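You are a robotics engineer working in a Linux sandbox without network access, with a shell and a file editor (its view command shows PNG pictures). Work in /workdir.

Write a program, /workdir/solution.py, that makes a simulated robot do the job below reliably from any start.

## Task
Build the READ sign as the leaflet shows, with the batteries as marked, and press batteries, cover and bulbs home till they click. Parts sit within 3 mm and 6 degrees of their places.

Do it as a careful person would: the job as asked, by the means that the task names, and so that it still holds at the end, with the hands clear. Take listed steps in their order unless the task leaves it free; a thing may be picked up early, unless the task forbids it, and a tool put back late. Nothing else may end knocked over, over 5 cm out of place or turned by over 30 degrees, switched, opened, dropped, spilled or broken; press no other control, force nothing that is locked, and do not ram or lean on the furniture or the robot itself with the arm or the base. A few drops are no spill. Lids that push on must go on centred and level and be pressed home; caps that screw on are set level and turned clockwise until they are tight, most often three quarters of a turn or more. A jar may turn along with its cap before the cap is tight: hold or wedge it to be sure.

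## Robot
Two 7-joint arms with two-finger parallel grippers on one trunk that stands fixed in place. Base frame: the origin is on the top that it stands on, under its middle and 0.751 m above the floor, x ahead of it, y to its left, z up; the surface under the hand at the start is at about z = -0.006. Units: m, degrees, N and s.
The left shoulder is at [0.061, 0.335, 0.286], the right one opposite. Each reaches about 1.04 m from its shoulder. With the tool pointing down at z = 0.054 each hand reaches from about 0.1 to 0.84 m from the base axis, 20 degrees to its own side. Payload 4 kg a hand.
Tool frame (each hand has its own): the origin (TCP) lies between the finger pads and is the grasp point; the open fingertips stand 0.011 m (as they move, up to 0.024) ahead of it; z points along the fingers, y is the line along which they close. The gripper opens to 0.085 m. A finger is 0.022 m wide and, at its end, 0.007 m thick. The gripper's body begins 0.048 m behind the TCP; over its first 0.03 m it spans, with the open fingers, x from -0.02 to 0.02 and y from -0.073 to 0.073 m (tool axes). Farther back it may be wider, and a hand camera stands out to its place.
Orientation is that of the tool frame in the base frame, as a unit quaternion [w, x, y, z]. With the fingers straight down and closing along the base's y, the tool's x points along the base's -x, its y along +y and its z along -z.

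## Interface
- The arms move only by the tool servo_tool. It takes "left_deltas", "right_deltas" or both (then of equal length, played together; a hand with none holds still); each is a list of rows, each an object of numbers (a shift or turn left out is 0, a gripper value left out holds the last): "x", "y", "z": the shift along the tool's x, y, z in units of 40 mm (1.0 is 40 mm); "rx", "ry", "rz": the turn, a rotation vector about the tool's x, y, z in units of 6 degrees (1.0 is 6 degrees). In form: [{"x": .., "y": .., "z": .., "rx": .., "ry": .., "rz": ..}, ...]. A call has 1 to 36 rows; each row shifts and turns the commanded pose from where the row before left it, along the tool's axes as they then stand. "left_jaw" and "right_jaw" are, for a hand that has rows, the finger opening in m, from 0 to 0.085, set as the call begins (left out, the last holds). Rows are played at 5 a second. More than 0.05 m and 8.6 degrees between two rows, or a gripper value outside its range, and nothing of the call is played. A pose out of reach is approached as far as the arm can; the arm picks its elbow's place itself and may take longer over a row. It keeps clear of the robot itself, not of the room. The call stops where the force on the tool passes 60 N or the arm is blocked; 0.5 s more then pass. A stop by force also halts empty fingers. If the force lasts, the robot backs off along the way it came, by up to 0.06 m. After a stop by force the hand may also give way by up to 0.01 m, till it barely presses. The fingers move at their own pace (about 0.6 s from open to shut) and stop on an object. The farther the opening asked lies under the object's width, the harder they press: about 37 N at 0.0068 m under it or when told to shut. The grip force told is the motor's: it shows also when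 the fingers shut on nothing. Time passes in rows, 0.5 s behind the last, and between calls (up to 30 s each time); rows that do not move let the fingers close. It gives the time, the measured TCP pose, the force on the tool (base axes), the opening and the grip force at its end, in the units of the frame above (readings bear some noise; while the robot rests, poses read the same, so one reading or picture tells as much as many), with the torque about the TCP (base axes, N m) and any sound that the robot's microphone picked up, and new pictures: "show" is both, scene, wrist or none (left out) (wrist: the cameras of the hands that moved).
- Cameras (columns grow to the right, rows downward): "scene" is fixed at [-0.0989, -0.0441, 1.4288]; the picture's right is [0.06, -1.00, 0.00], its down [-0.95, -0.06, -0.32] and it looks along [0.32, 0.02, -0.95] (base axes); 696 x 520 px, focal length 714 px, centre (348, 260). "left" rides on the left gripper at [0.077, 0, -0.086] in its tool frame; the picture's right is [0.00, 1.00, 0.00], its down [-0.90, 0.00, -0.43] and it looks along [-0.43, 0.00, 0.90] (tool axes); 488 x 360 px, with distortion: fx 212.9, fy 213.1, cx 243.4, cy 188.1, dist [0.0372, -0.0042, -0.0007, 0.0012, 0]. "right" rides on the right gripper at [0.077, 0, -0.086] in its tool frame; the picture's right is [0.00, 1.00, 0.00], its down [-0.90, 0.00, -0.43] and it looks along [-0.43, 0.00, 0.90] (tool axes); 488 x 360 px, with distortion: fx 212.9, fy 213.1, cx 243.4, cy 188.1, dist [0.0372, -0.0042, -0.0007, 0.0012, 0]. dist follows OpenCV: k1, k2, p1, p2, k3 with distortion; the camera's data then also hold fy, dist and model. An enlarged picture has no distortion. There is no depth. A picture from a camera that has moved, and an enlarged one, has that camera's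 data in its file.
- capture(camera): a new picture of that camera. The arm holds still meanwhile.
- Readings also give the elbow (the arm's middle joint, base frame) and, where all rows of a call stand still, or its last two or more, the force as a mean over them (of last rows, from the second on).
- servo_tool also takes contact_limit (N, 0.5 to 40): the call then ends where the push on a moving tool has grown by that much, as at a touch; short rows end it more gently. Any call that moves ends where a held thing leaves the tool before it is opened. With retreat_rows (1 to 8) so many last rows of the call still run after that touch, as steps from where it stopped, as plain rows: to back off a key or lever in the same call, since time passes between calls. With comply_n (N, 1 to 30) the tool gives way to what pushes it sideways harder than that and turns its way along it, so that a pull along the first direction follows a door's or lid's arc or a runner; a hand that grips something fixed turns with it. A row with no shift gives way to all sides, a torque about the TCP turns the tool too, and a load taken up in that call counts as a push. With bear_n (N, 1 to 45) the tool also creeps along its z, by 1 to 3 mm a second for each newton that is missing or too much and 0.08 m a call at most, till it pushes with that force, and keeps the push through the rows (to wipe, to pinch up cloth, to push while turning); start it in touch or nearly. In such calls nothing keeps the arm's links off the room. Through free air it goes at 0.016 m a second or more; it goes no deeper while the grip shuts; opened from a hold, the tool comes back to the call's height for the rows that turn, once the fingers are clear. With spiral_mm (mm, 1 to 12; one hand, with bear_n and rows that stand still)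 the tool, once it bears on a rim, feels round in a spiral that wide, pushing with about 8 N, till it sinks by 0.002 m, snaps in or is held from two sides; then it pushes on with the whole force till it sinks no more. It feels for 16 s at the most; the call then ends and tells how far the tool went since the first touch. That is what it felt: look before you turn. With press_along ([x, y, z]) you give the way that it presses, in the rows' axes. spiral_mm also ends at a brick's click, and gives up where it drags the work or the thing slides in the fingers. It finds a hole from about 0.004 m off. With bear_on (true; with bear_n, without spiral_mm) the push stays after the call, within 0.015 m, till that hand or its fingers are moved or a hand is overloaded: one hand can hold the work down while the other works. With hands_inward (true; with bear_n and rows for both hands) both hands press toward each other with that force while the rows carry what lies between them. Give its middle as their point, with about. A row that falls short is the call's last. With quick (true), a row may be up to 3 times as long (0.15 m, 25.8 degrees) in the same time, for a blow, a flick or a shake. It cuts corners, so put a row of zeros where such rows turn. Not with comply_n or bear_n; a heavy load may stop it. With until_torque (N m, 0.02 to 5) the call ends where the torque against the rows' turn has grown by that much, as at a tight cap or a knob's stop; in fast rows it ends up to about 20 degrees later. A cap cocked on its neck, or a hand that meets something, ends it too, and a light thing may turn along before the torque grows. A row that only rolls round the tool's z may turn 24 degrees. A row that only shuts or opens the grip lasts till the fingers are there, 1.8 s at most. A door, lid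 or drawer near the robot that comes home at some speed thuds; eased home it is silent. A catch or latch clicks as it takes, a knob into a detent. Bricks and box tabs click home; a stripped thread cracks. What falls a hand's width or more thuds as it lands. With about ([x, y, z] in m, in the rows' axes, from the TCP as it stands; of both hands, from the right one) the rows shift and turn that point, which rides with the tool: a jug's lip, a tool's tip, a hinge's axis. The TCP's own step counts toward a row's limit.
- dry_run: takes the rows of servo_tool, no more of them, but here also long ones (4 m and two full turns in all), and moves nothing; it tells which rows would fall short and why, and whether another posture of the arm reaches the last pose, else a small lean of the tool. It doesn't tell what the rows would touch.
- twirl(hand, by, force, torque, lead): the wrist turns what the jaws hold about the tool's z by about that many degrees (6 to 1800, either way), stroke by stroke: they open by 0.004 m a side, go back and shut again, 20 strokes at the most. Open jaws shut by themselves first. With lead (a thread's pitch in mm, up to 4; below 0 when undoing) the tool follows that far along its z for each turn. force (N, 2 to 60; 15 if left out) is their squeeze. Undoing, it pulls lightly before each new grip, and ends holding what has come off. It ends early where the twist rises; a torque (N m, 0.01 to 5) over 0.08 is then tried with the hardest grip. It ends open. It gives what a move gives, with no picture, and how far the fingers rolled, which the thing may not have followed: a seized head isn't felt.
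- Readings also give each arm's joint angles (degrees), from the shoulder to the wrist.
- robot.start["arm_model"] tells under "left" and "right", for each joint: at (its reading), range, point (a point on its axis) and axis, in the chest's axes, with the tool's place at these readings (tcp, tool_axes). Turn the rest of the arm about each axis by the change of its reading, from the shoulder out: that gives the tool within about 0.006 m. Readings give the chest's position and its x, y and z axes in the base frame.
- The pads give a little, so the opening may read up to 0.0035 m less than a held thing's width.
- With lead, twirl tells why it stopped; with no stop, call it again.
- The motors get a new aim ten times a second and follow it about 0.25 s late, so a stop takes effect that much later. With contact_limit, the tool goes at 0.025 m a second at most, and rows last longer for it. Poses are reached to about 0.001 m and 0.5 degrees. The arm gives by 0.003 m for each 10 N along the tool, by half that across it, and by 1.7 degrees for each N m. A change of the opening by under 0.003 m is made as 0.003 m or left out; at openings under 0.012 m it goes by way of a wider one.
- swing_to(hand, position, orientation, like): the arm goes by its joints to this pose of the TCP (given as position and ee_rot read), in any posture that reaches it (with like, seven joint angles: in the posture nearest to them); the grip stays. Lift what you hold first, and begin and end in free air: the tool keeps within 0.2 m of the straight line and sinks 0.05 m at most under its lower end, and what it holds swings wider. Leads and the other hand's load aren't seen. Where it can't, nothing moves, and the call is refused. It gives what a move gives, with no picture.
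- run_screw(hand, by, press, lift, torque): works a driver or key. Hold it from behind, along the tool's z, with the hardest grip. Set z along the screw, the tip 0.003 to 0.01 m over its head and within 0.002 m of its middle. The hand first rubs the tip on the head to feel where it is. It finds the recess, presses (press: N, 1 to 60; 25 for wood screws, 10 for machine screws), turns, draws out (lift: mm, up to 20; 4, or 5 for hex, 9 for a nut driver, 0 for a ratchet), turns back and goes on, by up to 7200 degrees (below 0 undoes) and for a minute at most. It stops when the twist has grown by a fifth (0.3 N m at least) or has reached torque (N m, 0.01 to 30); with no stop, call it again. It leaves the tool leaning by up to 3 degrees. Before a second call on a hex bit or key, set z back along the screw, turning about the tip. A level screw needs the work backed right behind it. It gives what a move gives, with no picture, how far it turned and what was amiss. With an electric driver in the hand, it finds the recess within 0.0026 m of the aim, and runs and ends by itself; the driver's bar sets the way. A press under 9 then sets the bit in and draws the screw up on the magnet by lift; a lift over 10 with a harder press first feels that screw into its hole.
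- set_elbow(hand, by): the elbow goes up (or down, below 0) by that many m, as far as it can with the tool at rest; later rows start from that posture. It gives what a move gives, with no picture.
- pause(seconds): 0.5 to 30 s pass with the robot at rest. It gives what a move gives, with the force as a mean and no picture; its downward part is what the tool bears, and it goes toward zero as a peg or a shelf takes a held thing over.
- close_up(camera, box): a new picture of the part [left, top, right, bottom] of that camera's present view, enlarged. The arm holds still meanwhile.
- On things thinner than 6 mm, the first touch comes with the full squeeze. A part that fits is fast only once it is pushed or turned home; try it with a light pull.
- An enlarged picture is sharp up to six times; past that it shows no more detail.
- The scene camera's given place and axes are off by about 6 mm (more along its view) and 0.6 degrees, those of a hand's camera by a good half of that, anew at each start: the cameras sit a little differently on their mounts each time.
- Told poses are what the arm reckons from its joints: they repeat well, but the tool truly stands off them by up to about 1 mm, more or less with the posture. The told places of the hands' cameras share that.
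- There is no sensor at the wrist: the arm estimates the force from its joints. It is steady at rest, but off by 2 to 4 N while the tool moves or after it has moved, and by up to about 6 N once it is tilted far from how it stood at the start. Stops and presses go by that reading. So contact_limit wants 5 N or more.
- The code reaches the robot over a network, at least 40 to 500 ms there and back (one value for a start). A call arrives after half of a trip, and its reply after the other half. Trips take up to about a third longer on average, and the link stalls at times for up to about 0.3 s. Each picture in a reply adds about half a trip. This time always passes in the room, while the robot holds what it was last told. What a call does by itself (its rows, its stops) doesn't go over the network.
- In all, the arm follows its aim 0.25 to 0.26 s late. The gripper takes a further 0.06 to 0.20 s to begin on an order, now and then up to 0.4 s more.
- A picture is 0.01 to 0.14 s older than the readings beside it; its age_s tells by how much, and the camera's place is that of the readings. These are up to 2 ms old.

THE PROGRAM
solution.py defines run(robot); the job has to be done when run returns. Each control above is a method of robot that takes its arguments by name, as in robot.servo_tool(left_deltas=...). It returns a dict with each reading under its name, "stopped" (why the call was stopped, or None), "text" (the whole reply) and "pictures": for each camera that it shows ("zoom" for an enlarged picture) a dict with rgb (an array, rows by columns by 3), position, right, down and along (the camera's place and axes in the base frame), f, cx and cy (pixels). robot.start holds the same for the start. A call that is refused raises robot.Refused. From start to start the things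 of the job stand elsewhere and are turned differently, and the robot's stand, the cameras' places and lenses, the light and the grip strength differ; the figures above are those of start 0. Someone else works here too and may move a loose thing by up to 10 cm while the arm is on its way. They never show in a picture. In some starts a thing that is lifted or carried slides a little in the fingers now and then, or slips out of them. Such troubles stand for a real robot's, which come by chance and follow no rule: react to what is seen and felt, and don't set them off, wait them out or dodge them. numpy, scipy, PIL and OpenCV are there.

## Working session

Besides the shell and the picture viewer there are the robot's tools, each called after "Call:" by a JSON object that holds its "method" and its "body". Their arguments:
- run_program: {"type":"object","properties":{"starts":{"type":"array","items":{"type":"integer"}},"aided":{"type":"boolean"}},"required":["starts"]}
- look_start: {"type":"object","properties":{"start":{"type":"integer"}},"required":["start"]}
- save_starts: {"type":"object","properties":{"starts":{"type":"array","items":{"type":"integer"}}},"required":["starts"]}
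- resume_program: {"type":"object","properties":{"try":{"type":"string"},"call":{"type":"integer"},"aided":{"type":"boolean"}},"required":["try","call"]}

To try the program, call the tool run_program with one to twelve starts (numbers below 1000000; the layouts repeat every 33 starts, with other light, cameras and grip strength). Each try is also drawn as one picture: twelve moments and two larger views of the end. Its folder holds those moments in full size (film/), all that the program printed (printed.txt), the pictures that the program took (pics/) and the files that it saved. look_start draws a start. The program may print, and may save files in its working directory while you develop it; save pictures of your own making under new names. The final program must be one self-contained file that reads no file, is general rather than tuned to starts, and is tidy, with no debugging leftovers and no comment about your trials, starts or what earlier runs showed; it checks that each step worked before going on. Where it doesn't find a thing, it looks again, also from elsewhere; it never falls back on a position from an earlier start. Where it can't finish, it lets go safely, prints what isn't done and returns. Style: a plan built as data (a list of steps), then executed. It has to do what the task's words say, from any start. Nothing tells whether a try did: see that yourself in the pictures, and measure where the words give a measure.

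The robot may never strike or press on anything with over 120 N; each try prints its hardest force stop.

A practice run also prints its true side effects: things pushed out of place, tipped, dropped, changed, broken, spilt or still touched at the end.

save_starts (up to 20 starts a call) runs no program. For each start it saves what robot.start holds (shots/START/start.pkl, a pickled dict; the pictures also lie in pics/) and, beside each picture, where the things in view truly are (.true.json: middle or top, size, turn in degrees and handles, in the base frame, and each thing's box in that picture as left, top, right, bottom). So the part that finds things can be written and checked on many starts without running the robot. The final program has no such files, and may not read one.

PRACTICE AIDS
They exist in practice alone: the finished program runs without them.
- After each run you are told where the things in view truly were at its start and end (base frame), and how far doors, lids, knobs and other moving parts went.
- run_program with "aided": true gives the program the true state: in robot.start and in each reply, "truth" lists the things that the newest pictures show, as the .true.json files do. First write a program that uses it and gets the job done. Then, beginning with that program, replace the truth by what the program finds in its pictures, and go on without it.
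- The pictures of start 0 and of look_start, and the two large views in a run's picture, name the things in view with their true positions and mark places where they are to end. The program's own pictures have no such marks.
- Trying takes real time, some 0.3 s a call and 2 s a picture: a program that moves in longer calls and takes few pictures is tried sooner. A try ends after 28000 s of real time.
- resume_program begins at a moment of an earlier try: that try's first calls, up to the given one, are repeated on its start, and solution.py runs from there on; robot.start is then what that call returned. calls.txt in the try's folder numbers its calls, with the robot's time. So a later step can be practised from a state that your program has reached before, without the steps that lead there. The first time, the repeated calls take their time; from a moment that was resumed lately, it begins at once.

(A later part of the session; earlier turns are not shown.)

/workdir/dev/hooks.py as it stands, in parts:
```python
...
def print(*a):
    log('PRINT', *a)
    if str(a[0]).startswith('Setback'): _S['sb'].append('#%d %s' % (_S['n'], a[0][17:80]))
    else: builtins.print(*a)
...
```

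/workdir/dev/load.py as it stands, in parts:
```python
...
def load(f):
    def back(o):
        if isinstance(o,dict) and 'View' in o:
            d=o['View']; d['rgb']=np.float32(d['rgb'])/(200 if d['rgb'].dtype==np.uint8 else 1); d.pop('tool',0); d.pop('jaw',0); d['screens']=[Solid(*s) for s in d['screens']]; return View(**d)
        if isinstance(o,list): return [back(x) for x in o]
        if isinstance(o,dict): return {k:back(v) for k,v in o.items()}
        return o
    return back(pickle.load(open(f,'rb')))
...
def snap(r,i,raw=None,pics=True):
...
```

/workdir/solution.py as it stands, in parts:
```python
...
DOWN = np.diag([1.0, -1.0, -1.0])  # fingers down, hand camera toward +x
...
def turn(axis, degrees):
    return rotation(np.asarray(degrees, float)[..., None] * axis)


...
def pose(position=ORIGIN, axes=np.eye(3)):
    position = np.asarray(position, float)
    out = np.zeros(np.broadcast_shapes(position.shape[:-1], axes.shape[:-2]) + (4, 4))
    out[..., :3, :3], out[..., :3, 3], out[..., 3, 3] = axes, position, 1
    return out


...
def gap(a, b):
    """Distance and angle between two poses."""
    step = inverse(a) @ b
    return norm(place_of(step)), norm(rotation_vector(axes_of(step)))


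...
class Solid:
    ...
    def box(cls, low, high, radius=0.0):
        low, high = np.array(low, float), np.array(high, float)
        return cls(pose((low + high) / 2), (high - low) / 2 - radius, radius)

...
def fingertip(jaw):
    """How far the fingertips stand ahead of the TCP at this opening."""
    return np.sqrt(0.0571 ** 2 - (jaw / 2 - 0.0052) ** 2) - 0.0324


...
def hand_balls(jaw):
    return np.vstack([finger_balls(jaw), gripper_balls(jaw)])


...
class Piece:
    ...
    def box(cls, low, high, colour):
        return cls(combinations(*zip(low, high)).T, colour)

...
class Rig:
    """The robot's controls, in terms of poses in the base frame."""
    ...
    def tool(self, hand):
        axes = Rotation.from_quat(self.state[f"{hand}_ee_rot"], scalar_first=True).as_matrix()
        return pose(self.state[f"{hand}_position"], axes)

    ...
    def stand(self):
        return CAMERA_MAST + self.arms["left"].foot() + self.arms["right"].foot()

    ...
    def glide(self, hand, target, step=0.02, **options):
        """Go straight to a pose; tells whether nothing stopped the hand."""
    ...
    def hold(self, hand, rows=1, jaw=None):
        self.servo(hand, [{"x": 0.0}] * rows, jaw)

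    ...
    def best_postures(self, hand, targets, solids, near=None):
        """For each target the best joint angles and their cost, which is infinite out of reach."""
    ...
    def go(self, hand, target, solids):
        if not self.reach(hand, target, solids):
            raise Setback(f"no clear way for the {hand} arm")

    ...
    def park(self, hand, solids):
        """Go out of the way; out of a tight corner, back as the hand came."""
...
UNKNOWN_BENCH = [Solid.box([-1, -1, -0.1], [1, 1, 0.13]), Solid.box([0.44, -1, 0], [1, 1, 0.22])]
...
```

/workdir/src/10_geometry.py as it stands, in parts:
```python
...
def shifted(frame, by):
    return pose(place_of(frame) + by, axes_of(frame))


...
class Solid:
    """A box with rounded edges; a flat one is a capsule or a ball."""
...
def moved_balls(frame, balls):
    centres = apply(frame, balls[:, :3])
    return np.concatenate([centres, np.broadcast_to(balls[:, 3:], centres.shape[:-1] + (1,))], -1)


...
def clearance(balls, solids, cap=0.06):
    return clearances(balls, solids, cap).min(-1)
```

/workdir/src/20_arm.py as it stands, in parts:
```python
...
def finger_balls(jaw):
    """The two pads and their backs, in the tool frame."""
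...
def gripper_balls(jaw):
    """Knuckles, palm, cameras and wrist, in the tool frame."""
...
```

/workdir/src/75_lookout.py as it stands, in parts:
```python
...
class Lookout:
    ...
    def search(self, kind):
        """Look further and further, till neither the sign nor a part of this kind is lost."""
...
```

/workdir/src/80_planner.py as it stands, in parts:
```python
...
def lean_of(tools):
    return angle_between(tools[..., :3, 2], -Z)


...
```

```bash
cd /workdir && cat src/70_bench.py src/75_lookout.py
```

```text
# ---------------------------------------------------------------- what is known of the bench

@dataclass(eq=False)
class Part:
    kind: Kind
    pose: np.ndarray = None  # None while it is carried or its place is unknown
    seat: Seat = None
    is_carried: bool = False
    last_place: np.ndarray = None  # where to look for it first while it is lost
    tried_grips: list = field(default_factory=list)
    alarms: int = 0  # how often it seemed to be gone
    presses: int = 0  # how often it was pressed hard since it was last let go

    @property
    def is_lost(self):
        return self.pose is None and not self.is_carried

    @property
    def is_loose(self):
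        return self.pose is not None and self.seat is None

    def lose(self, place):
        self.pose, self.seat, self.is_carried, self.last_place = None, None, False, place


class Bench:
    """The furniture, the sign and the parts, as last seen."""
    POOR, FAIR, GOOD = 0.3, 0.5, 0.85

    def __init__(self, sign, stand):
        self.frame, self.sign, self.stand = sign, sign, stand
        self.parts = sorted((Part(seat.kind) for step in PLAN for seat in step), key=lambda part: -part.kind.radius)

    def home(self, seat):
        return self.sign @ seat.pose

    def height_in(self, seat, part):
        """How far a part has yet to go down in a seat; infinite if it is not in it."""
        home = self.home(seat)
        offset = place_of(part.pose) - place_of(home)
        is_in = (norm(offset[:2]) < 0.003 and -0.0025 < offset[2] < part.kind.engaged
                 and gap(part.kind.nearest_alike(part.pose, home), home)[1] < part.kind.askew)
        return offset[2] if is_in else np.inf

    def move_sign(self, sign):
        self.sign = sign
        for part in self.parts:
            if part.seat:
                part.pose = self.home(part.seat)

    def placed(self, without=None):
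        return [part for part in self.parts if part.pose is not None and part is not without]

    def solids(self, without=None):
        return ([solid.within(self.frame) for solid in FURNITURE] + [solid.within(self.sign) for solid in SIGN_SOLIDS]
                + self.part_solids(without))

    def part_solids(self, without=None):
        return [solid.within(part.pose) for part in self.placed(without) for solid in part.kind.solids]

    def loose_near(self, balls, distance, without):
        """The loose parts within a distance of these balls."""
        return [part for part in self.placed(without) if part.is_loose
                and clearance(balls, [solid.within(part.pose) for solid in part.kind.solids]) < distance]

    def is_free(self, points, without):
        """Whether the middle of a part can be at a point."""
        bulk = ([solid.within(self.frame) for solid in [*FLOORS, BULB_RACK, *SHELF, CLOTH.grown(-0.015)]]
                + [BASE.within(self.sign)] + [solid.grown(-0.005) for solid in self.stand] + self.part_solids(without))
        return ((WORK_AREA.within(self.frame).distance(points) < 0)
                & np.all([solid.distance(points) > 0.002 for solid in bulk], 0))

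    def settled(self, kind, frame):
        """A measured pose, made level where it nearly is, and lifted out of the ground."""
        axes = axes_of(frame)
        upward = max(np.vstack([axes.T, -axes.T]), key=lambda axis: axis[2])
        if norm(upward - Z) * norm(np.cross(kind.points @ axes.T, unit(np.cross(upward, Z)))).max() < 0.002:
            axes = shortest_turn(upward, Z) @ axes
        if kind.is_round:
            axes = turn(Z, heading(axes[:, 2])) @ turn(Y, angle_between(axes[:, 2], Z))
        points = apply(inverse(self.frame) @ pose(place_of(frame), axes), kind.points)
        sunk = max(-floor.distance(points).min() for floor in FLOORS)
        return pose(place_of(frame) + np.clip(sunk, 0, 0.002) * Z, axes)

    def patches(self, part, views, centre):
        """Patches from up to three places, from the views that show most of the part's colours here."""
        screens, chosen = self.solids(part), {}
        patches = {view: Patch(view, part.kind, centre, screens) for view in views if view.shows(view.project(centre))}
        for view in sorted(patches, key=lambda view: -patches[view].coloured.sum() * patches[view].share_seen ** 2):
            if all(gap(view.camera, other.camera)[0] > 0.03 for other in chosen):
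                chosen[view] = patches[view]
        return list(chosen.values())[:3]

    def candidates(self, part, views, centre):
        """Poses of a part near a place, with their matches: as it last lay, as it can rest, or any other way."""
        kind, patches = part.kind, self.patches(part, views, centre)
        area = sum(patch.coloured.sum() for patch in patches)
        if len(patches) < 2 or area < 1500:
            return []
        found = search_poses(patches, centre, resting_orientations(kind))
        if part.pose is not None:
            found.append(climb(patches, part.pose, (0.1, 0.05, 0.025)))
        frame, score = max(found, key=lambda pair: pair[1])
        if score > 0.4 and (score < self.GOOD or kind.is_round):
            found += search_poses(patches, place_of(frame), all_orientations(kind))
        if kind in LETTERS.values() and area > 4000 and max(score for _, score in found) < 0.75:
            found += self.poses_off_centre(part, views, patches)
        return distinct(kind, [(frame, score) for frame, score in found
                               if score > self.FAIR and self.is_free(place_of(frame), part)], 4, 15)

    def poses_off_centre(self, part, views, patches):
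        """More poses with their matches, farther off: a letter on its face shows its colour mostly at the foot."""
        kind = part.kind
        places = patches[0].centre + kind.radius * combinations(*[np.linspace(-0.8, 0.8, 17)] * 3).T
        places = np.vstack([patches[0].centre, places[self.is_free(places, part)]])
        orientations = np.vstack([resting_orientations(kind), all_orientations(kind)])
        starts = distinct(kind, best_places(patches, places, orientations[orientations[:, 2, 2] < 0.2]), 8, 25)
        return [climb(self.patches(part, views, place_of(frame)) or patches, frame, (0.1, 0.05, 0.025))
                for frame, _ in starts]

    def cover_starts(self, frames):
        """Poses to try for the cover: its silhouette hardly tells which way up it is, and shadows widen it."""
        level = pose(np.r_[place_of(frames[0])[:2], self.frame[2, 3] + 0.01], turn(Z, heading(frames[0][:3, 1]) - 90))
        return ([frame @ pose(axes=turn(Y, roll)) for frame in frames for roll in range(0, 360, 30)]
                + [level @ pose([x, y, 0], turn(Y, roll))
                   for x, y, roll in itertools.product(*[[-0.007, 0, 0.007]] * 2, range(0, 360, 90))])

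    def measure(self, part, views):
        """Take a part's exact pose from close views of where it last was; tells whether they show it."""
        found = self.candidates(part, views, place_of(part.pose))
        starts = [frame for frame, score in found if score > found[0][1] - 0.08] + [part.pose]
        if part.kind is COVER:
            starts = self.cover_starts([starts[0], part.pose])
        fits = [fit_part(views, part.kind, frame, self.solids(part)) for frame in starts]
        fits = [fit_part(views, part.kind, frame, self.solids(part))
                for frame, _ in distinct(part.kind, [(fit.pose, fit.support) for fit in fits], 3, 3)]
        patches = self.patches(part, views, place_of(part.pose))
        best = max(fits, default=None,
                   key=lambda fit: fit.support + sum(patch.bare_wood(fit.pose) for patch in patches) / 40)
        if best is None or best.share < 0.55:
            return False
        part.pose = self.settled(part.kind, best.pose)
        return True

    def review(self, views):
        """Count those loose parts as lost that these views should show and don't."""
        for part in self.parts:
            if part.is_loose and part.alarms < 3:
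                centre = place_of(part.pose)
                near = [view for view in views if norm(place_of(view.camera) - centre) < view.focus / 650]
                patches = [patch for patch in self.patches(part, near, centre) if patch.share_seen > 0.6]
                if patches and match(patches, part.pose) < self.POOR:
                    part.lose(centre)
                    part.alarms += 1

    def discover(self, views):
        """Look for the lost parts in these views."""
        for part in self.parts:
            if not part.is_lost:
                continue
            known = [(SIGN_COLOURS, self.sign)] + [(other.kind.pieces, other.pose) for other in self.placed()]
            tried, found, best = [], None, 0
            for crossing in crossings(views, part.kind, known):
                above = crossing + np.linspace(ORIGIN, 0.5 * part.kind.radius * Z, 4)
                centre = above[self.is_free(above, part).argmax()]
                if (best < self.GOOD and self.is_free(centre, part)
                        and all(norm(centre - other) > 0.4 * part.kind.radius for other in tried)):
                    tried.append(centre)
                    for frame, score in self.candidates(part, views, centre):
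                        if score > best:
                            found, best = frame, score
            part.pose = found

    def track_sign(self, views):
        """Follow the sign's base, which is loose; tells whether these views show it about where it was."""
        from_base = inverse(np.array([view.camera for view in views]))
        change, hits, wanted = fit_outlines(
            [(view, DECK_MARKS, self.part_solids() + view.screens) for view in views],
            lambda x: shifted(from_base @ slid(self.sign, x), x[3:].reshape(-1, 3)),
            np.array(SLIDE_SPREAD + CAMERA_SPREAD * len(views)), (0.006, 0.003, 0.0015, 0.001))
        if hits.sum() < max(0.6 * wanted.sum(), 60):
            return False
        self.move_sign(slid(self.sign, change))
        return True


# ---------------------------------------------------------------- looking round

class Lookout:
    """Keeps what is known of the bench true, with the hands' cameras."""
    SIDES = np.array([[-0.4, 0.6, 1], [-0.4, -0.6, 1], [0.6, 0, 1]])
    # Rounds of rows over the bench: the x looked at, the camera's lean along x, and the ys.
    ROUNDS = [[(0.02, -0.45, np.linspace(-0.42, 0.45, 7)), (0.02, 0.15, np.linspace(0.52, -0.49, 8))],
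              [(0.22, -1.3, np.linspace(-0.6, 0.6, 9)), (-0.2, 0.4, np.linspace(0.6, -0.6, 9))]]

    def __init__(self, rig):
        """Find the sign, and with its help how the cameras sit on their mounts and see colours."""
        self.rig, self.bench = rig, Bench(find_sign(rig), rig.stand())
        found = [pair for hand in HANDS for pair in calibration_views(rig, hand, self.bench.sign, self.unsure_space())]
        sign, rig.mount_error = solve_mounts(found, self.bench.sign)
        rig.tint = {hand: tint_of([view for view, _ in found if view.hand == hand], sign) for hand in HANDS}
        self.bench, self.is_sign_lost = Bench(sign, rig.stand()), False

    def unsure_space(self):
        """What to keep out of while some part may be anywhere."""
        return self.bench.solids() + [WORK_AREA.within(self.bench.frame)]

    def face(self, points, toward, distance, solids, unlike=()):
        """Bring the nearer hand's camera, or else the other's, to see the points; tells which, if any."""
        hands = HANDS if points[:, 1].mean() > 0 else HANDS[::-1]
        return next((hand for hand in hands if self.rig.look(hand, points, toward, distance, solids, unlike)), None)

    def views_round(self, points, distance, solids, areas):
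        """Pictures of each area, from three sides of the points."""
        views, directions = [], []
        for toward in self.SIDES:
            if hand := self.face(points, toward, distance, solids, directions):
                directions.append(self.rig.eye(hand) - points.mean(0))
                views += [self.rig.picture(hand, area) for area in areas]
        return [views[i::len(areas)] for i in range(len(areas))]

    def survey(self, rows):
        frame, views = self.bench.frame, []
        for x, lean, ys in rows:
            for y in ys:
                points = apply(frame, combinations([x - 0.2, x, x + 0.2], [y - 0.1, y + 0.1], [0.04]).T)
                if hand := self.face(points, Z + lean * X, 0.33, self.unsure_space()):
                    views += [self.rig.picture(hand, apply(frame, combinations(xs, [y - 0.18, y + 0.18], [0]).T))
                              for xs in ([x - 0.26, x + 0.08], [x - 0.08, x + 0.28])]
        self.bench.review(views)
        self.bench.discover(views)

    def search_nearby(self):
        """Look for each newly lost part round the place where it last was."""
        for part in self.bench.parts * 2:
            if part.is_lost and part.last_place is not None:
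                area = part.last_place * [1, 1, 0] + circle(0.11 + part.kind.radius, 8)
                part.last_place = None
                views, = self.views_round(area + 0.04 * Z, 0.31, self.unsure_space(), [area])
                self.bench.review(views)
                self.bench.discover(views)

    def search_sign(self):
        bench, before = self.bench, self.bench.sign
        area = apply(before, DECK_CORNERS * [2.3, 1.6, 1])
        views, = self.views_round(area, 0.36, self.unsure_space(), [area])
        for sign in [before] + [spot_sign(view, before[2, 3])[0] for view in views]:
            bench.move_sign(sign)
            if views and bench.track_sign(views):
                self.is_sign_lost = False
                return bench.review(views)
        bench.move_sign(before)
        raise Setback("the sign is not to be seen")

    def search(self, kind):
        """Look further and further, till neither the sign nor a part of this kind is lost."""
        if self.is_sign_lost:
            self.search_sign()
        self.search_nearby()
        for rows in self.ROUNDS:
            if any(part.is_lost and part.kind is kind for part in self.bench.parts):
                self.survey(rows)

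    def inspect(self, part):
        """Measure a part and its neighbours from close by."""
        bench, centre, radius = self.bench, place_of(part.pose), part.kind.radius
        top = apply(part.pose, part.kind.points)[:, 2].max()
        points = np.r_[centre[:2], max(centre[2] + 0.015, top - 0.03)] + circle(radius, 6)
        close, wide = self.views_round(points, 0.2, bench.solids(),
                                       [centre + sphere(radius + 0.035, 30), centre + circle(0.2, 8)])
        if len(close) < 2:
            raise Setback(f"no view of the {part.kind.name}")
        bench.track_sign(wide)
        for other in bench.loose_near(moved_balls(part.pose, part.kind.balls), 0.025, part):
            bench.measure(other, close)
        found = bench.measure(part, close)
        bench.review(wide)
        if not found:
            part.lose(centre)
        if any(other.is_lost and other.last_place is not None for other in bench.parts):
            raise Setback(f"the {part.kind.name} or something near it has moved")

    def confirm(self, hand, part):
        """A last glance before the fingers go down: is everything still where it was?"""
        centre = place_of(part.pose)
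        close = self.rig.picture(hand, centre + sphere(part.kind.radius + 0.02, 30))
        patch = Patch(close, part.kind, centre, self.bench.solids(part))
        fit = fit_part([close], part.kind, part.pose, self.bench.solids(part))
        aside = norm(np.cross(place_of(fit.pose) - centre, unit(centre - place_of(close.camera))))
        if fit.wanted.sum() > 20 and (fit.share < 0.5 or aside > 0.003) and match([patch], part.pose) < 0.7:
            raise Setback(f"the {part.kind.name} is no longer where it was")
        self.bench.review([self.rig.picture(hand, centre + circle(0.2, 8))])
        if any(other.is_lost and other.last_place is not None for other in self.bench.parts):
            raise Setback(f"something near the {part.kind.name} has moved")

    def watch(self, holder, points, unlike):
        """Bring the free hand's camera to see the points crosswise to these directions; tells whether it did."""
        rig, centre = self.rig, points.mean(0)
        eyes = eyes_round(centre, [0.22, 0.29, 0.38])
        seen = in_sight(eyes[:, None], points, self.bench.solids() + rig.limb(holder) + rig.stand()).mean(1)
        offsets = eyes - centre
        cost = (12 * (1 - seen) + 8 * norm(offsets) + ((angle_between(offsets, Z) - 50) / 20) ** 2
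                + 7 * np.max(unit(offsets) @ unit(np.array(unlike)).T, 1).clip(0) ** 4)
        wake = [solid.within(pose(height * Z)) for solid in rig.limb(holder) for height in (-0.025, 0.025)]
        return rig.look_from(OTHER[holder], points, eyes, cost, self.bench.solids() + wake)

    def locate_held(self, move):
        """Measure how a part sits in the fingers above its seat, and where the sign is."""
        rig, bench, hand, kind = self.rig, self.bench, move.hand, move.part.kind
        expected = rig.tool(hand) @ inverse(move.grip.in_part)
        points = apply(expected, kind.points)
        low = points[points[:, 2] < points[:, 2].min() + 0.015]
        areas = [np.vstack([points + 0.012 * way for way in (X, Y, Z, -X, -Y, -Z)]),
                 np.r_[points.mean(0)[:2], bench.sign[2, 3] + DECK] + circle(0.095, 8)]
        stations, directions = [], [rig.eye(hand) - low.mean(0)]
        while len(stations) < 2 and self.watch(hand, low[::1 + len(low) // 24], directions):
            directions.append(rig.eye(OTHER[hand]) - low.mean(0))
            stations.append([rig.picture(OTHER[hand], area) for area in areas])
        rig.park(OTHER[hand], bench.solids())
        close, wide = zip([rig.picture(hand, area) for area in areas], *stations)
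        fit, sign_fit = fit_held(close, wide, kind, rig.tool(hand), expected, bench.sign, bench.part_solids())
        if sign_fit.share < 0.45:
            self.is_sign_lost = True
            raise Setback("the sign is no longer where it was")
        if fit.share < 0.5:
            raise Setback(f"cannot make out the {kind.name} in the fingers")
        bench.move_sign(sign_fit.pose)
        move.grip.in_part = inverse(kind.nearest_alike(fit.pose, expected)) @ rig.tool(hand)
```

```bash
cd /workdir && cat dev/load.py dev/lay.py dev/hooks.py; tail -60 solution.py
```

```text
import glob,pickle,sys,time
for f in sorted(glob.glob('/workdir/src/*.py')): exec(compile(open(f).read(),f,'exec'))
np.set_printoptions(precision=2,suppress=True,linewidth=200)
def load(f):
    def back(o):
        if isinstance(o,dict) and 'View' in o:
            d=o['View']; d['rgb']=np.float32(d['rgb'])/(200 if d['rgb'].dtype==np.uint8 else 1); d.pop('tool',0); d.pop('jaw',0); d['screens']=[Solid(*s) for s in d['screens']]; return View(**d)
        if isinstance(o,list): return [back(x) for x in o]
        if isinstance(o,dict): return {k:back(v) for k,v in o.items()}
        return o
    return back(pickle.load(open(f,'rb')))
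def bgr(rgb): return np.ascontiguousarray((np.clip(rgb,0,1)*255).astype('u1')[...,::-1])
def draw(view,items,sc=2,reach=0.001,screens=None):
    im=cv2.resize(bgr(view.rgb),None,fx=sc,fy=sc,interpolation=cv2.INTER_CUBIC)
    for pieces,frame in items:
        S=inverse(view.camera)@frame
        for P,_,_ in view.outline(pieces,S):
            for u in view.pixels(apply(S,P)): cv2.circle(im,tuple(np.int32(np.round((u+.5)*sc-.5))),1,(255,0,0),-1)
        if reach:
            e,_=view.edges(pieces,S,reach,view.screens if screens is None else screens)
            for u in e[:,3:5]: cv2.circle(im,tuple(np.int32(np.round((u+.5)*sc-.5))),1,(0,0,255),-1)
    return im
def mont(ims,cols,f='/tmp/a.png',labels=None):
    H=max(i.shape[0] for i in ims);W=max(i.shape[1] for i in ims); M=np.zeros((-(-len(ims)//cols)*H,cols*W,3),np.uint8)
    for k,i in enumerate(ims):
        y,x=k//cols*H,k%cols*W; M[y:y+i.shape[0],x:x+i.shape[1]]=i
        if labels: cv2.putText(M,str(labels[k]),(x+2,y+14),0,0.5,(0,0,255),1)
    cv2.imwrite(f,M)
def ortho(view,O,U,V,nu,nv,s,step=None,u0=0,v0=0,su=1,sv=1):
    a,b=np.meshgrid((np.arange(nu)-nu/2)*s,(np.arange(nv)-nv/2)*s)
    im=bgr(view.colours_at(view.project(np.array(O)+a[...,None]*np.array(U)+b[...,None]*np.array(V))))
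    if step:
        ov=im.copy()
        for k in range(-60,60):
            x=int(round(nu/2+k*step/s)); y=int(round(nv/2+k*step/s)); cv2.line(ov,(x,0),(x,nv),(255,0,0),1); cv2.line(ov,(0,y),(nu,y),(255,0,0),1)
        im=cv2.addWeighted(im,.75,ov,.25,0)
        for k in range(-60,60):
            x=int(round(nu/2+k*step/s)); y=int(round(nv/2+k*step/s))
            cv2.putText(im,'%d'%round((u0+su*k*step)*1000),(x,10),0,0.35,(0,0,255)); cv2.putText(im,'%d'%round((v0+sv*k*step)*1000),(0,y),0,0.35,(0,0,255))
    return im
A=pickle.load(open('/workdir/dev/allt.pkl','rb'))
class R0: pass
def rig_of(k):
    r=R0(); r.start=pickle.load(open(f'/workdir/shots/{k%33}/start.pkl','rb')); return Rig(r)
KINDS={s.kind.name:s.kind for st in PLAN for s in st}
def middle(kind,T): return at(T,-0.007*Z*('bulb' in kind.name))

import io,os,re
SEATS=[s for st in PLAN for s in st]
def rundir(r): return sorted(glob.glob(f'/workdir/runs/*{r}' if 'start' in str(r) else f'/workdir/runs/*_start{r}'))[-1]
def zooms(r): return sorted(glob.glob(rundir(r)+'/pics/*_zoom.png'),key=lambda f:int(os.path.basename(f).split('_')[0]))
def snaps(r):
    out=[]; f=open(rundir(r)+'/snaps.pkl','rb')
    while True:
        try: out.append(pickle.load(f))
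        except EOFError: return out
def snap(r,i,raw=None,pics=True):
    class U(pickle.Unpickler):
        def persistent_load(s,p):
            return {'kind':lambda x:KINDS[x],'seat':lambda x:SEATS[x],'none':lambda x:None,'blank':lambda x:np.zeros(x,'u1'),'class':lambda x:globals()[x]}[p[0]](p[1])
    name,self,a,k=U(io.BytesIO(raw or snaps(r)[i])).load(); Z_=zooms(r) if pics else None
    def fill(o):
        if isinstance(o,View) and o.rgb is None: o.rgb=np.float32(cv2.imread(Z_[o.number])[...,::-1]/255)
        elif isinstance(o,(list,tuple)): [fill(x) for x in o]
    if pics: fill(a)
    return name,self,a
import json
def view_of(r,n,err=None):
    f=zooms(r)[n]; j=json.load(open(f[:-4]+'.json'))
    return View('?',np.float32(cv2.imread(f)[...,::-1]/255),j['f'],np.array([j['cx'],j['cy']])-.5,Rig.told_camera(j),[])
def on_sign(v,sign,screens=[]):
    "re-express the camera in the sign frame, by the marks"
    v.screens=v.screens+screens
    s,_=align_to_sign(v,sign,[0.01,0.3],(0.008,0.006,0.004)); s,sh=align_to_sign(v,s,[0.01,0.5],(0.003,0.002,0.001,0.0007))
    v.camera=inverse(s)@v.camera; v.screens=[x.within(inverse(s)) for x in v.screens]; return sh
class Fake:
    class Refused(Exception): pass
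    def __init__(s,rig): s.rig=rig; rig.robot=s; s.n=0
    def put(s,h,q):
        T=s.rig.arms[h].forward(np.array(q))[2]; st=dict(s.rig.state,stopped=None); st[h+'_position']=place_of(T); st[h+'_ee_rot']=Rotation.from_matrix(axes_of(T)).as_quat(scalar_first=True); st[h+'_joint angles']=q; s.rig.state=st; s.rig.aim[h]=T; return st
    def swing_to(s,hand,position,orientation,like): s.n+=1; return s.put(hand,like)
Part.__setstate__=lambda s,d: s.__dict__.update({k.replace('failed_','tried_'):v for k,v in d.items()})
exec(open('/workdir/dev/load.py').read())
FR=pickle.load(open('/workdir/dev/frames.pkl','rb'))
NAMES={'rechargeable battery':'battery','battery cover':'cover','pink letter':'letter R','yellow letter':'letter E','teal letter':'letter A','purple letter':'letter D'}
def dense(kind):
    return np.vstack([np.vstack([p.points,(p.points+np.roll(p.points,len(p.points)//2,0))/2]) for p in kind.pieces]+[kind.balls[:,:3]])
def depth(b,p):
    P=apply(p.pose,dense(p.kind)); return clearance(np.c_[P,0*P[:,0]],b.solids(p)+b.stand,0.01)
def layout(k,rng,jit=0):
    rig=rig_of(k); F=FR[k%33]; F=pose(F[:3],turn(Z,F[3])); b=Bench(F,rig.stand()); b.parts=[]
    for t in A[k%33]:
        kind=KINDS.get(NAMES.get(t['name'],t['name']))
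        if not kind: continue
        p=Part(kind); b.parts.append(p); best=None
        for i in range(60):
            j=jit*(i<50)*kind.clicks
            c=np.array(t['centre'])+rng.normal(0,1,3)*[j,j,0]; yaw=t['yaw']+rng.normal()*j*1500
            if kind is BATTERY: T=pose(c,turn(Z,yaw)@turn(Y,90))
            elif kind is COVER: T=pose(c,turn(Z,yaw-90)@turn(Y,t['tilt'] if t['tilt']>45 else 0))
            elif 'bulb' in kind.name: T=pose(c,turn(Z,rng.uniform(0,360))@turn(Y,t['tilt'] if not j else 75))@pose(.007*Z)
            else: T=pose(c,turn(Z,yaw)@turn(X,90))
            if j:
                P=apply(inverse(F)@T,dense(kind)); T=shifted(T,-(P[:,2]-np.where(np.all((P[:,:2]>MAT_LOW)&(P[:,:2]<MAT_HIGH),1),0,TABLE)).min()*Z)
            p.pose=b.settled(kind,T); d=depth(b,p)
            if best is None or d>best[0]: best=(d,p.pose)
            if d>-0.0008 or not j and 'bulb' not in kind.name: break
        p.pose=best[1]
    return rig,b
def show(m): return '%s%d/%d c%.0f'%(m.hand[0],lean_of(m.grip.tool),lean_of(m.goal@m.grip.in_part),m.cost)
def where(b,p): T=inverse(b.frame)@p.pose; return '%s@%s h%d'%(p.kind.name,np.int32(place_of(T)*1e3),heading(T[:3,1 if p.kind is COVER else 2]))
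if __name__=='__main__':
  jit=float(sys.argv[1])
  for k in eval(sys.argv[2]):
    rig,b=layout(k,np.random.default_rng(k),jit); pl=Planner(rig,b); out=[]; t0=time.time()
    for seat in SEATS:
        ps=[p for p in b.parts if p.kind is seat.kind and not p.seat]
        if not ps: continue
        p=min(ps,key=lambda p:gap(p.pose,b.home(seat))[0]); txt=where(b,p); hard=False
        for i in range(5):
            m=pl.move_into(p,seat) or pl.move_halfway(p,seat) or next(filter(None,map(pl.move_aside,pl.obstacles(p,seat)+[p])),None); q,direct=m and m.part,m and m.seat
            if m is None:
                hard=True
                try: h,T,s=pl.drag(p)
                except Setback as e: txt+=' NONE '+str(e); break
                txt+=' DRAG%d,%d'%(lean_of(T),heading(s)); p.pose=shifted(p.pose,s/(1+p.kind.is_round)); continue
            txt+=' %s%s'%('' if direct else 'stage:' if q is p else 'OTHER '+where(b,q),show(m)); hard|=m.cost>22 or q is not p or i>1
            if direct: break
            q.pose=b.settled(q.kind,m.goal)
        else: txt+=' LOOP'
        if hard: out.append(txt)
        p.seat=seat; p.pose=b.home(seat)
    print(k,'%.0fs'%(time.time()-t0),' | '.join(out),flush=True)

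# ---- development only
import pickle, time, traceback, io, builtins
np.set_printoptions(precision=1, suppress=True, linewidth=200)
_LOG = open('log.txt', 'w'); _SNAP = open('snaps.pkl', 'wb'); _S = dict(n=0, pics=0, t=0, truth=[], snaps=0, depth=0, b=None, sb=[]); _RGB = {}
def log(*a): builtins.print(*a, file=_LOG, flush=True)
def print(*a):
    log('PRINT', *a)
    if str(a[0]).startswith('Setback'): _S['sb'].append('#%d %s' % (_S['n'], a[0][17:80]))
    else: builtins.print(*a)
class Spy:
    def __init__(s, robot):
        s._r = robot; s.start = robot.start; s.Refused = robot.Refused; s.keys = set(robot.start) | {'truth'}
    def __getattr__(s, name):
        f = getattr(s._r, name)
        def call(**k):
            try: r = f(**k)
            except s._r.Refused as e:
                log('      REFUSED', name, k.get('hand'), e); raise
            _S['n'] += 1; _S['t'] = r.get('time_s', _S['t'])
            if r.get('truth'): _S['truth'] = r['truth']; _S.setdefault('truths', {})[_S['pics']] = r['truth']
            if name != 'close_up':
                h = k.get('hand') or ('left' if 'left_deltas' in k else 'right')
                o = {a: (round(b, 4) if isinstance(b, float) else b) for a, b in k.items() if a in ('contact_limit', 'bear_n', 'spiral_mm', 'comply_n', h + '_jaw')}
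                ex = {a: b for a, b in r.items() if a not in s.keys and 'joints allow' not in a and 'mean force' not in a}
                log('      #%d %s %s t%.0f' % (_S['n'], name[:5], h[0], r['time_s']), np.array(r[h + '_position']) * 1e3, np.int32(r[h + '_joint angles']) if name == 'swing_to' else 'F%s' % r[h + '_ft_force'], 'w%.1f' % (r[h + '_width'] * 1e3), o or '', 'STOP ' + r['stopped'] if r['stopped'] else '', ex or '')
            return r
        return call
class _P(pickle.Pickler):
    def persistent_id(s, o):
        if isinstance(o, Kind): return ('kind', o.name)
        if isinstance(o, Seat): return ('seat', [x for st in PLAN for x in st].index(o))
        if isinstance(o, Spy): return ('none', 0)
        if isinstance(o, np.ndarray) and o.ndim == 3 and o.size > 100000: return ('blank', o.shape)
        if isinstance(o, type) and globals().get(o.__name__) is o and o.__module__ == View.__module__: return ('class', o.__name__)
    def reducer_override(s, o):
        if isinstance(o, View):
            import copyreg
            return copyreg._reconstructor, (View, object, None), dict(o.__dict__, rgb=None, masks={})
        return NotImplemented
def _show(o):
    if isinstance(o, Part): return '<%s %s>' % (o.kind.name, 'None' if o.pose is None else '%s z%s' % (place_of(o.pose) * 1e3, np.int32([angle_between(o.pose[:3, 2], Z), heading(o.pose[:3, 2])])))
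    if isinstance(o, Seat): return 'seat%d' % [x for st in PLAN for x in st].index(o)
    if isinstance(o, Move): return '<%s lean %d/%d w%.0f+%.0f tip%s c%.1f>' % (o.hand, lean_of(o.grip.tool), lean_of(o.goal @ o.grip.in_part), o.grip.width * 1e3, (o.grip.opening - o.grip.width) * 1e3, 1e3 * at(o.grip.in_part, fingertip(o.grip.width) * Z), getattr(o, 'cost', 0))
    if isinstance(o, Fit): return '<fit %s/%s>' % (o.hits, o.wanted)
    if isinstance(o, Kind): return o.name
    if isinstance(o, (float, np.floating)): return '%.4f' % o
    if isinstance(o, (str, bool, np.bool_, int)) or o is None: return str(o)
    return '.'
def _wrap(cls, name, snap=False):
    if not hasattr(cls, name): return
    f = getattr(cls, name)
    def g(self, *a, **k):
        tag = ''
        if snap:
            buf = io.BytesIO(); _P(buf).dump((name, self, a, k)); pickle.dump(buf.getvalue(), _SNAP); _SNAP.flush(); tag = 'S%d' % _S['snaps']; _S['snaps'] += 1
        head = ' ' * _S['depth'] + name + ' ' + tag; t = time.process_time()
        if not snap: log(head, *map(_show, a))
        before = {p: p.is_lost for p in self.parts} if cls is Bench else {}
        sign = getattr(self, 'sign', None)
        _S['depth'] += 1
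        try: r = f(self, *a, **k)
        finally: _S['depth'] -= 1
        if snap or r is not None and _show(r) != '.':
            log(head, *(map(_show, a) if snap else []), '->', _show(r), *[_show(p) for p in before if before[p] != p.is_lost], '%.0fs' % (time.process_time() - t),
                *(['sign', 1e3 * place_of(inverse(sign) @ self.sign), '%.2f' % heading((inverse(sign) @ self.sign)[:3, 0])] if sign is not None and sign is not self.sign else []))
        return r
    setattr(cls, name, g)
for _n in 'work_on make_way pick let_go lay_down insert press drag lower finish'.split(): _wrap(Builder, _n)
for _n in 'survey inspect search_sign'.split(): _wrap(Lookout, _n)
for _n in 'measure review discover track_sign still_there sits_home'.split(): _wrap(Bench, _n, True)
for _n in 'move goal_for press drag'.split(): _wrap(Planner, _n, True)
_go = Rig.go
def _go2(self, *a):
    try: _go(self, *a)
    except Setback:
        buf = io.BytesIO(); _P(buf).dump(('go', self, a, {})); pickle.dump(buf.getvalue(), _SNAP); _SNAP.flush(); log('  go failed S%d' % _S['snaps']); _S['snaps'] += 1
        raise
Rig.go = _go2
_picture = Rig.picture
def _pic(self, hand, points):
    v = _picture(self, hand, points); v.number = _S['pics']; _S['pics'] += 1; return v
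Rig.picture = _pic
_fit_held = fit_held
def fit_held(*a):
    buf = io.BytesIO(); _P(buf).dump(('fit_held', None, a, {})); pickle.dump(buf.getvalue(), _SNAP); _SNAP.flush(); _S['snaps'] += 1
    t = time.process_time(); fit, sf = _fit_held(*a); sign = sf.pose; kind, tool, expected, old = a[2:6]; T = kind.nearest_alike(fit.pose, expected)
    log('    fit_held S%d' % (_S['snaps'] - 1), kind.name, _show(fit), 'in tool', (place_of(T) - place_of(expected)) @ axes_of(tool) * 1e3, rotation_vector(axes_of(T) @ axes_of(expected).T) @ axes_of(tool), 'sign %.2f' % sf.share, 1e3 * place_of(inverse(old) @ sign)[:2], '%.2f' % heading((inverse(old) @ sign)[:3, 0]), '%.0fs' % (time.process_time() - t))
    return fit, sf
_run = run
def run(robot):
    t = time.time()
    try: _run(Spy(robot))
    except Exception: log(traceback.format_exc()); builtins.print(traceback.format_exc()[-500:])
    pickle.dump(_S.get('truths'), open('truths.pkl', 'wb'))
    builtins.print('real %.0f s, cpu %.0f s, %d setbacks' % (time.time() - t, time.process_time(), len(_S['sb'])), *_S['sb'][:5], sep=' | ')
            rig, planner = self.rig, self.planner
            rig.hold(move.hand, 2)
            self.check_grip()
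            goal = planner.goal_for(move, *planner.spare_goals(move.part, place_of(rig.tool(move.hand))))
            move.goal = move.grip.tool @ inverse(move.grip.in_part) if goal is None else goal
            self.lay_down(move)

    def stand_back(self):
        """Bring both hands out into the open, and the empty ones out of the way."""
        for hand in HANDS + HANDS[:1]:
            with suppress(Setback):
                self.rig.withdraw(hand, self.bench.solids())
                if not len(self.rig.load[hand]):
                    self.rig.park(hand, self.bench.solids())

    def finish(self):
        """Let go of everything, if need be right below the hand, and stand back."""
        with suppress(Setback):
            self.empty_hands()
        if move := self.carrying:
            with suppress(Setback):
                self.lower(move)
                self.let_go(move)
        self.stand_back()


def run(robot):
    try:
        builder = Builder(Rig(robot))
    except Setback as setback:
        print(f"Nothing is done: {setback}")
        return
    for step in PLAN:
        if not builder.do_step(step):
            break
    builder.finish()
    missing = [seat.kind.name for step in PLAN for seat in builder.open_seats(step)]
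    print("Not done: " + ", ".join(missing) if missing else "The sign is built.")

def run(robot):
    import pickle
    rig=Rig(robot); rng=np.random.default_rng(0); out=[]
    hand='left'; arm=rig.arms[hand]; floor=[Solid.box([-1,-1,-.1],[1,1,.03]),Solid.box([.2,-1,-.1],[1,.15,.13])]
    rig.park('right',UNKNOWN_BENCH)
    n=0
    for k in range(4000):
        a=rng.uniform(-70,30); out_=turn(Z,a)@X; lean=rng.uniform(20,70); roll=rng.choice([0,0,0,180,rng.uniform(-40,40),rng.uniform(0,360)])
        R=turn(Z,a+rng.uniform(-30,30))@turn(Y,lean)@DOWN@turn(Z,roll); jaw=rng.choice([0,.036,.06])
        tip=np.r_[arm.shoulder[:2],0.004]+0.056/np.abs(out_).max()*out_
        goal=pose(tip,R)@pose(-fingertip(jaw)*Z); way=0.05*out_+0.05*Z; start=shifted(goal,way)
        if clearance(moved_balls(start,hand_balls(jaw)),rig.stand()+floor)<0.012: continue
        if np.isinf(rig.best_postures(hand,np.array([start,goal]),[])[1]).any(): continue
        rig.hold(hand,3,jaw=jaw)
        try: rig.go(hand,start,floor)
        except Setback as e: continue
        sh=-way@R/0.04/35
        r=robot.dry_run(left_deltas=[dict(zip('xyz',sh.tolist()))]*35)
        out.append((rig.tool(hand),way,jaw,r['text'])); n+=1
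        if n==24: break
    pickle.dump((out,[(s.frame,s.half,s.radius) for s in arm.foot()]),open('probe.pkl','wb'))
```

```bash
cd /workdir && cat > /tmp/p.py <<'E'
exec(open('/workdir/dev/load.py').read())
out,foot=pickle.load(open('runs/019_start46/probe.pkl','rb'))
foot=[Solid(*s) for s in foot]
print(out[0][3]); print(out[1][3])
for T,way,jaw,text in out:
    m=re.search(r'[Rr]ows? (\d+)',text)
    print(jaw,'lean %d'%lean_of(T),text[:200])
    if m:
        i=int(m.group(1)); P=shifted(T,-way*i/35)
        print('    ',i,[ ['%.1f'%(1e3*clearance(moved_balls(P,b),[s])) for s in foot] for b in (finger_balls(jaw),gripper_balls(jaw))])
E
OMP_NUM_THREADS=1 python3 /tmp/p.py
```

```text
every row is in reach
every row is in reach
0.06 lean 39 every row is in reach
0.0 lean 36 every row is in reach
0.036 lean 43 every row is in reach
0.036 lean 65 every row is in reach
0.06 lean 45 every row is in reach
0.06 lean 47 every row is in reach
0.06 lean 38 every row is in reach
0.0 lean 38 every row is in reach
0.0 lean 45 every row is in reach
0.06 lean 60 every row is in reach
0.06 lean 49 every row is in reach
0.036 lean 50 every row is in reach
0.06 lean 59 every row is in reach
0.036 lean 41 every row is in reach
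0.0 lean 43 every row is in reach
0.06 lean 49 every row is in reach
0.036 lean 49 every row is in reach
0.06 lean 42 every row is in reach
0.036 lean 36 every row is in reach
0.0 lean 47 every row is in reach
0.0 lean 52 every row is in reach
0.0 lean 49 every row is in reach
0.06 lean 57 every row is in reach
0.036 lean 49 every row is in reach
```

```bash
cd /workdir && cat > /tmp/p.py <<'E'
exec(open('/workdir/dev/load.py').read())
out,foot=pickle.load(open('runs/019_start46/probe.pkl','rb'))
foot=[Solid(*s) for s in foot]
for T,way,jaw,text in out:
        P=shifted(T,-way)
        print('    ',[ ['%.1f'%(1e3*clearance(moved_balls(P,b),[s])) for s in foot] for b in (finger_balls(jaw),gripper_balls(jaw))])
E
OMP_NUM_THREADS=1 python3 /tmp/p.py; grep -h REFUSED runs/018_start*/log.txt | cut -c1-220 | sed 's/[0-9.]\+/N/g' | sort | uniq -c; grep -h "STOP" runs/018_start*/log.txt | sed 's/.*STOP//' | sed 's/[0-9.]\+/N/g' | cut -c1-150| sort | uniq -c | sort -rn | head -20
```

```text
     [['4.0', '60.0', '0.0'], ['22.9', '54.3', '36.0']]
     [['-1.5', '60.0', '0.3'], ['15.7', '48.8', '35.9']]
     [['2.2', '60.0', '-6.8'], ['23.5', '60.0', '22.6']]
     [['-2.1', '60.0', '-8.9'], ['29.1', '60.0', '14.3']]
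     [['-5.6', '60.0', '-6.9'], ['17.3', '60.0', '24.6']]
     [['6.1', '60.0', '-6.3'], ['29.6', '60.0', '25.7']]
     [['0.9', '60.0', '1.3'], ['19.7', '54.4', '35.5']]
     [['1.5', '60.0', '-2.2'], ['2.4', '11.2', '29.6']]
     [['1.5', '60.0', '0.2'], ['23.1', '60.0', '36.2']]
     [['5.0', '60.0', '-9.0'], ['34.7', '60.0', '18.5']]
     [['5.4', '60.0', '3.6'], ['30.1', '60.0', '34.7']]
     [['0.4', '60.0', '-0.0'], ['25.6', '35.6', '35.6']]
     [['1.9', '60.0', '-5.4'], ['31.2', '55.3', '26.6']]
     [['-1.0', '60.0', '-6.0'], ['19.1', '58.3', '24.8']]
     [['3.1', '60.0', '-2.5'], ['18.4', '60.0', '26.7']]
     [['5.2', '60.0', '3.3'], ['29.9', '60.0', '35.0']]
     [['0.1', '60.0', '-7.0'], ['24.3', '33.7', '19.4']]
     [['1.2', '60.0', '-2.2'], ['22.0', '59.5', '32.5']]
     [['-1.6', '60.0', '-1.7'], ['16.1', '46.9', '33.5']]
     [['-0.7', '60.0', '-1.4'], ['22.3', '60.0', '32.5']]
     [['0.3', '60.0', '0.1'], ['26.1', '40.1', '35.4']]
     [['-0.9', '60.0', '-0.9'], ['20.6', '60.0', '33.5']]
     [['1.3', '60.0', '-2.4'], ['30.0', '52.3', '33.2']]
     [['-0.6', '60.0', '-2.1'], ['24.1', '31.8', '31.9']]
    938       REFUSED swing_to left it found no way there; nothing moved
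    430       REFUSED swing_to right it found no way there; nothing moved
     83  stopped in row N (left hand): the force on the tool changed by as much as was asked; the commanded pose now lies on the row's line, as far along as t
     77  stopped in row N (right hand): the force on the tool changed by as much as was asked; the commanded pose now lies on the row's line, as far along as 
      2  stopped in row N (right hand): the held thing left the tool; the commanded pose is now the measured one {'stopped in row N (right hand)': 'the held t
      1  stopped in row N (right hand): the force on the tool passed its limit at N N (the readings are from after the stop); the commanded pose is now the me
      1  stopped in row N (left hand): the held thing left the tool; the commanded pose is now the measured one {'stopped in row N (left hand)': 'the held thi
      1  stopped (right hand): the held thing left the tool; the commanded pose is now the measured one {'stopped (right hand)': 'the held thing left the tool
```

```bash
cd /workdir && dev/lg 47 | grep -n "yellow bulb" | head -30; grep -n "S199\|S204" runs/018_start47/log.txt
```

```text
37: discover S1 . -> None <cover [ 417.5 -242.6 11.1] z[158 89]> <letter R [ 242.2 -430.3 49.8] z[ 89 180]> <letter D [ 243.4 -330.2 48.9] z[ 89 180]> <letter E [ 346.9 -432.2 47.5] z[ 89 178]> <letter A [ 348.4 -331.7 51.7] z[ 91 177]> <pink bulb [420.1 236.1 13.5] z[ 81 -140]> <pink bulb [160.4 172.8 6.9] z[12 -5]> <yellow bulb [309.3 145.3 31.7] z[0 0]> <yellow bulb [131.3 355.2 7.3] z[31 35]> <teal bulb [398.8 294.5 12.6] z[ 81 -88]> <teal bulb [412.8 187.4 13.7] z[75 75]> <purple bulb [361.2 141.5 13.3] z[ 83 -133]> <purple bulb [353.8 234.7 12.6] z[83 92]> <battery [376.8 68.3 9.6] z[ 91 101]> <battery [481.4 121.5 5.3] z[ 70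 175]> 52s
482: inspect <yellow bulb [309.3 145.3 31.7] z[0 0]>
489: measure S97 <yellow bulb [309.8 144.9 30.3] z[ 18 -124]> . -> True 1s
491: move S99 <yellow bulb [309.8 144.9 30.3] z[ 18 -124]> . . -> <left lean 9/8 w24+12 tip[ 1.2 0. -7.4] c1.7> 0s
511: fit_held S102 yellow bulb <fit [52 57 53]/[72 69 59]> in tool [0.8 0. 0. ] [ -0.2 -19.4 0. ] sign 0.96 [ 0.2 -0.3] 0.01 1s
523: fit_held S104 yellow bulb <fit [44 57 25]/[75 63 31]> in tool [-0.1 -0.1 -0.3] [-0.5 0.4 -0.1] sign 0.98 [0.1 0. ] -0.09 1s
537: inspect <yellow bulb [131.3 355.2 7.3] z[31 35]>
545: measure S107 <yellow bulb [132.4 356.1 7.3] z[75 63]> . -> True 1s
547: move S109 <yellow bulb [132.4 356.1 7.3] z[75 63]> . . -> None 1s
548: make_way <yellow bulb [132.4 356.1 7.3] z[75 63]> seat10
549: move S110 <yellow bulb [132.4 356.1 7.3] z[75 63]> . . -> None 3s
550: move S111 <yellow bulb [132.4 356.1 7.3] z[75 63]> . . -> None 1s
551: move S112 <yellow bulb [132.4 356.1 7.3] z[75 63]> . . -> None 3s
552: move S113 <yellow bulb [132.4 356.1 7.3] z[75 63]> . . -> None 3s
553: drag <yellow bulb [132.4 356.1 7.3] z[75 63]>
554: press S115 <yellow bulb [132.4 356.1 7.3] z[75 63]> -> . 0s
555: drag S114 <yellow bulb [132.4 356.1 7.3] z[75 63]> -> . 0s
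564: inspect <yellow bulb [141.4 356.1 7.3] z[75 63]>
572: measure S117 <yellow bulb [128.3 357.8 7.3] z[75 69]> . -> True 2s
574: move S119 <yellow bulb [128.3 357.8 7.3] z[75 69]> . . -> None 1s
575: make_way <yellow bulb [128.3 357.8 7.3] z[75 69]> seat10
576: move S120 <yellow bulb [128.3 357.8 7.3] z[75 69]> . . -> None 3s
577: move S121 <yellow bulb [128.3 357.8 7.3] z[75 69]> . . -> None 1s
578: move S122 <yellow bulb [128.3 357.8 7.3] z[75 69]> . . -> None 3s
579: move S123 <yellow bulb [128.3 357.8 7.3] z[75 69]> . . -> None 4s
580: drag <yellow bulb [128.3 357.8 7.3] z[75 69]>
581: press S125 <yellow bulb [128.3 357.8 7.3] z[75 69]> -> . 0s
582: drag S124 <yellow bulb [128.3 357.8 7.3] z[75 69]> -> . 0s
591: inspect <yellow bulb [137.3 357.8 7.3] z[75 69]>
599: measure S127 <yellow bulb [128.1 358. 7.3] z[75 70]> . -> True 1s
790: move S199 <yellow bulb [126.  355.1   7.3] z[75 69]> . . -> None 2s
798:   drag S204 <yellow bulb [126.  355.1   7.3] z[75 69]> -> . 0s
```

```bash
cd /workdir && grep -m3 "measure.*bulb" runs/018_start46/log.txt; grep -m1 discover runs/018_start46/log.txt; cat > /tmp/p.py <<'E'
exec(open('/workdir/dev/load.py').read())
n,b,a=snap('018_start46',1,pics=False); print(b.frame[:3,3]*1e3)
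n,b,a=snap('018_start47',1,pics=False); print(b.frame[:3,3]*1e3)
n,b,a=snap('018_start37',1,pics=False); print(b.frame[:3,3]*1e3)
E
python3 /tmp/p.py
cat > dev/x4.py <<'E'

def run(robot):
    import pickle
    rig=Rig(robot); rng=np.random.default_rng(0); out=[]
    hand='left'; arm=rig.arms[hand]; floor=[Solid.box([-1,-1,-.1],[1,1,.02]),Solid.box([.2,-1,-.1],[1,.15,.13])]
    rig.park('right',UNKNOWN_BENCH)
    n=0
    for k in range(8000):
        a=rng.uniform(-70,30); out_=turn(Z,a)@X; lean=rng.uniform(20,70); roll=rng.choice([0,0,180,90,-90,rng.uniform(-40,40),rng.uniform(0,360)])
        R=turn(Z,a+rng.uniform(-30,30))@turn(Y,lean)@DOWN@turn(Z,roll); jaw=rng.choice([0,.036,.05])
        tip=np.r_[arm.shoulder[:2],0.004]+0.05/np.abs(out_).max()*out_
        goal=pose(tip,R)@pose(-fingertip(jaw)*Z)
        B=moved_balls(goal,finger_balls(jaw)); goal=shifted(goal,(0.002-(B[:,2]-B[:,3]).min())*Z)
        while clearance(moved_balls(goal,finger_balls(jaw)),rig.stand())<0.0015: goal=shifted(goal,0.0003*out_)
        if clearance(moved_balls(goal,gripper_balls(jaw)),rig.stand())<0.014: continue
        start=shifted(goal,0.04*out_+0.05*Z)
        if clearance(moved_balls(start,hand_balls(jaw)),rig.stand()+floor)<0.012: continue
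        if np.isinf(rig.best_postures(hand,np.array([start,goal]),[])[1]).any(): continue
        rig.hold(hand,3,jaw=jaw)
        try: rig.go(hand,start,floor)
        except Setback as e: continue
        rig.glide(hand,goal,0.002,contact_limit=7)
        T=rig.tool(hand)
        print('%d lean %d jaw %.0f'%(a,lean,jaw*1e3),'short %.1f'%(1e3*gap(T,goal)[0]),[['%.1f'%(1e3*clearance(moved_balls(T,b),[s])) for s in arm.foot()] for b in (finger_balls(jaw),gripper_balls(jaw))],str(rig.state['stopped'])[:60])
        rig.glide(hand,start,0.005); n+=1
        if n==20: break
E
cat src/*.py dev/x4.py > solution.py
```

```text
  measure S3 <purple bulb [419.8 143.6  10.9] z[74 38]> . -> True 2s
  measure S75 <pink bulb [132.4  77.6   3.8] z[ 75 154]> . -> True 1s
  measure S83 <pink bulb [412.8 218.   11.3] z[74 78]> . -> True 1s
  discover S1 . -> None <cover [ 440.1 -143.9    2.1] z[158  97]> <letter R [ 222.5 -422.7   45.1] z[ 91 174]> <letter D [ 233.  -321.4   44.6] z[ 90 172]> <letter E [ 327.5 -434.6   44.1] z[ 91 174]> <letter A [ 338.3 -334.7   46.1] z[ 93 171]> <pink bulb [411.9 217.7   9.6] z[77 77]> <pink bulb [133.2  77.3   4.7] z[36 -4]> <yellow bulb [241.  291.3  10.3] z[ 86 -68]> <yellow bulb [438.8 290.6   9.3] z[  48 -154]> <teal bulb [478.2 159.3   9.7] z[ 72 141]> <teal bulb [215.7 173.5   9.8] z[56 -8]> <purple bulb [419.4 143.8  10. ] z[78 37]> <purple bulb [400.7 332.8  10.4] z[ 69 -49]> <battery [440.5  94.9   3.9] z[86 -9]> <battery [ 422.9 -300.2    4.8] z[ 89 177]> 86s
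[278.4  -81.73  -1.27]
[266.15 -85.67   2.22]
[ 269.85 -113.07   -2.7 ]
```

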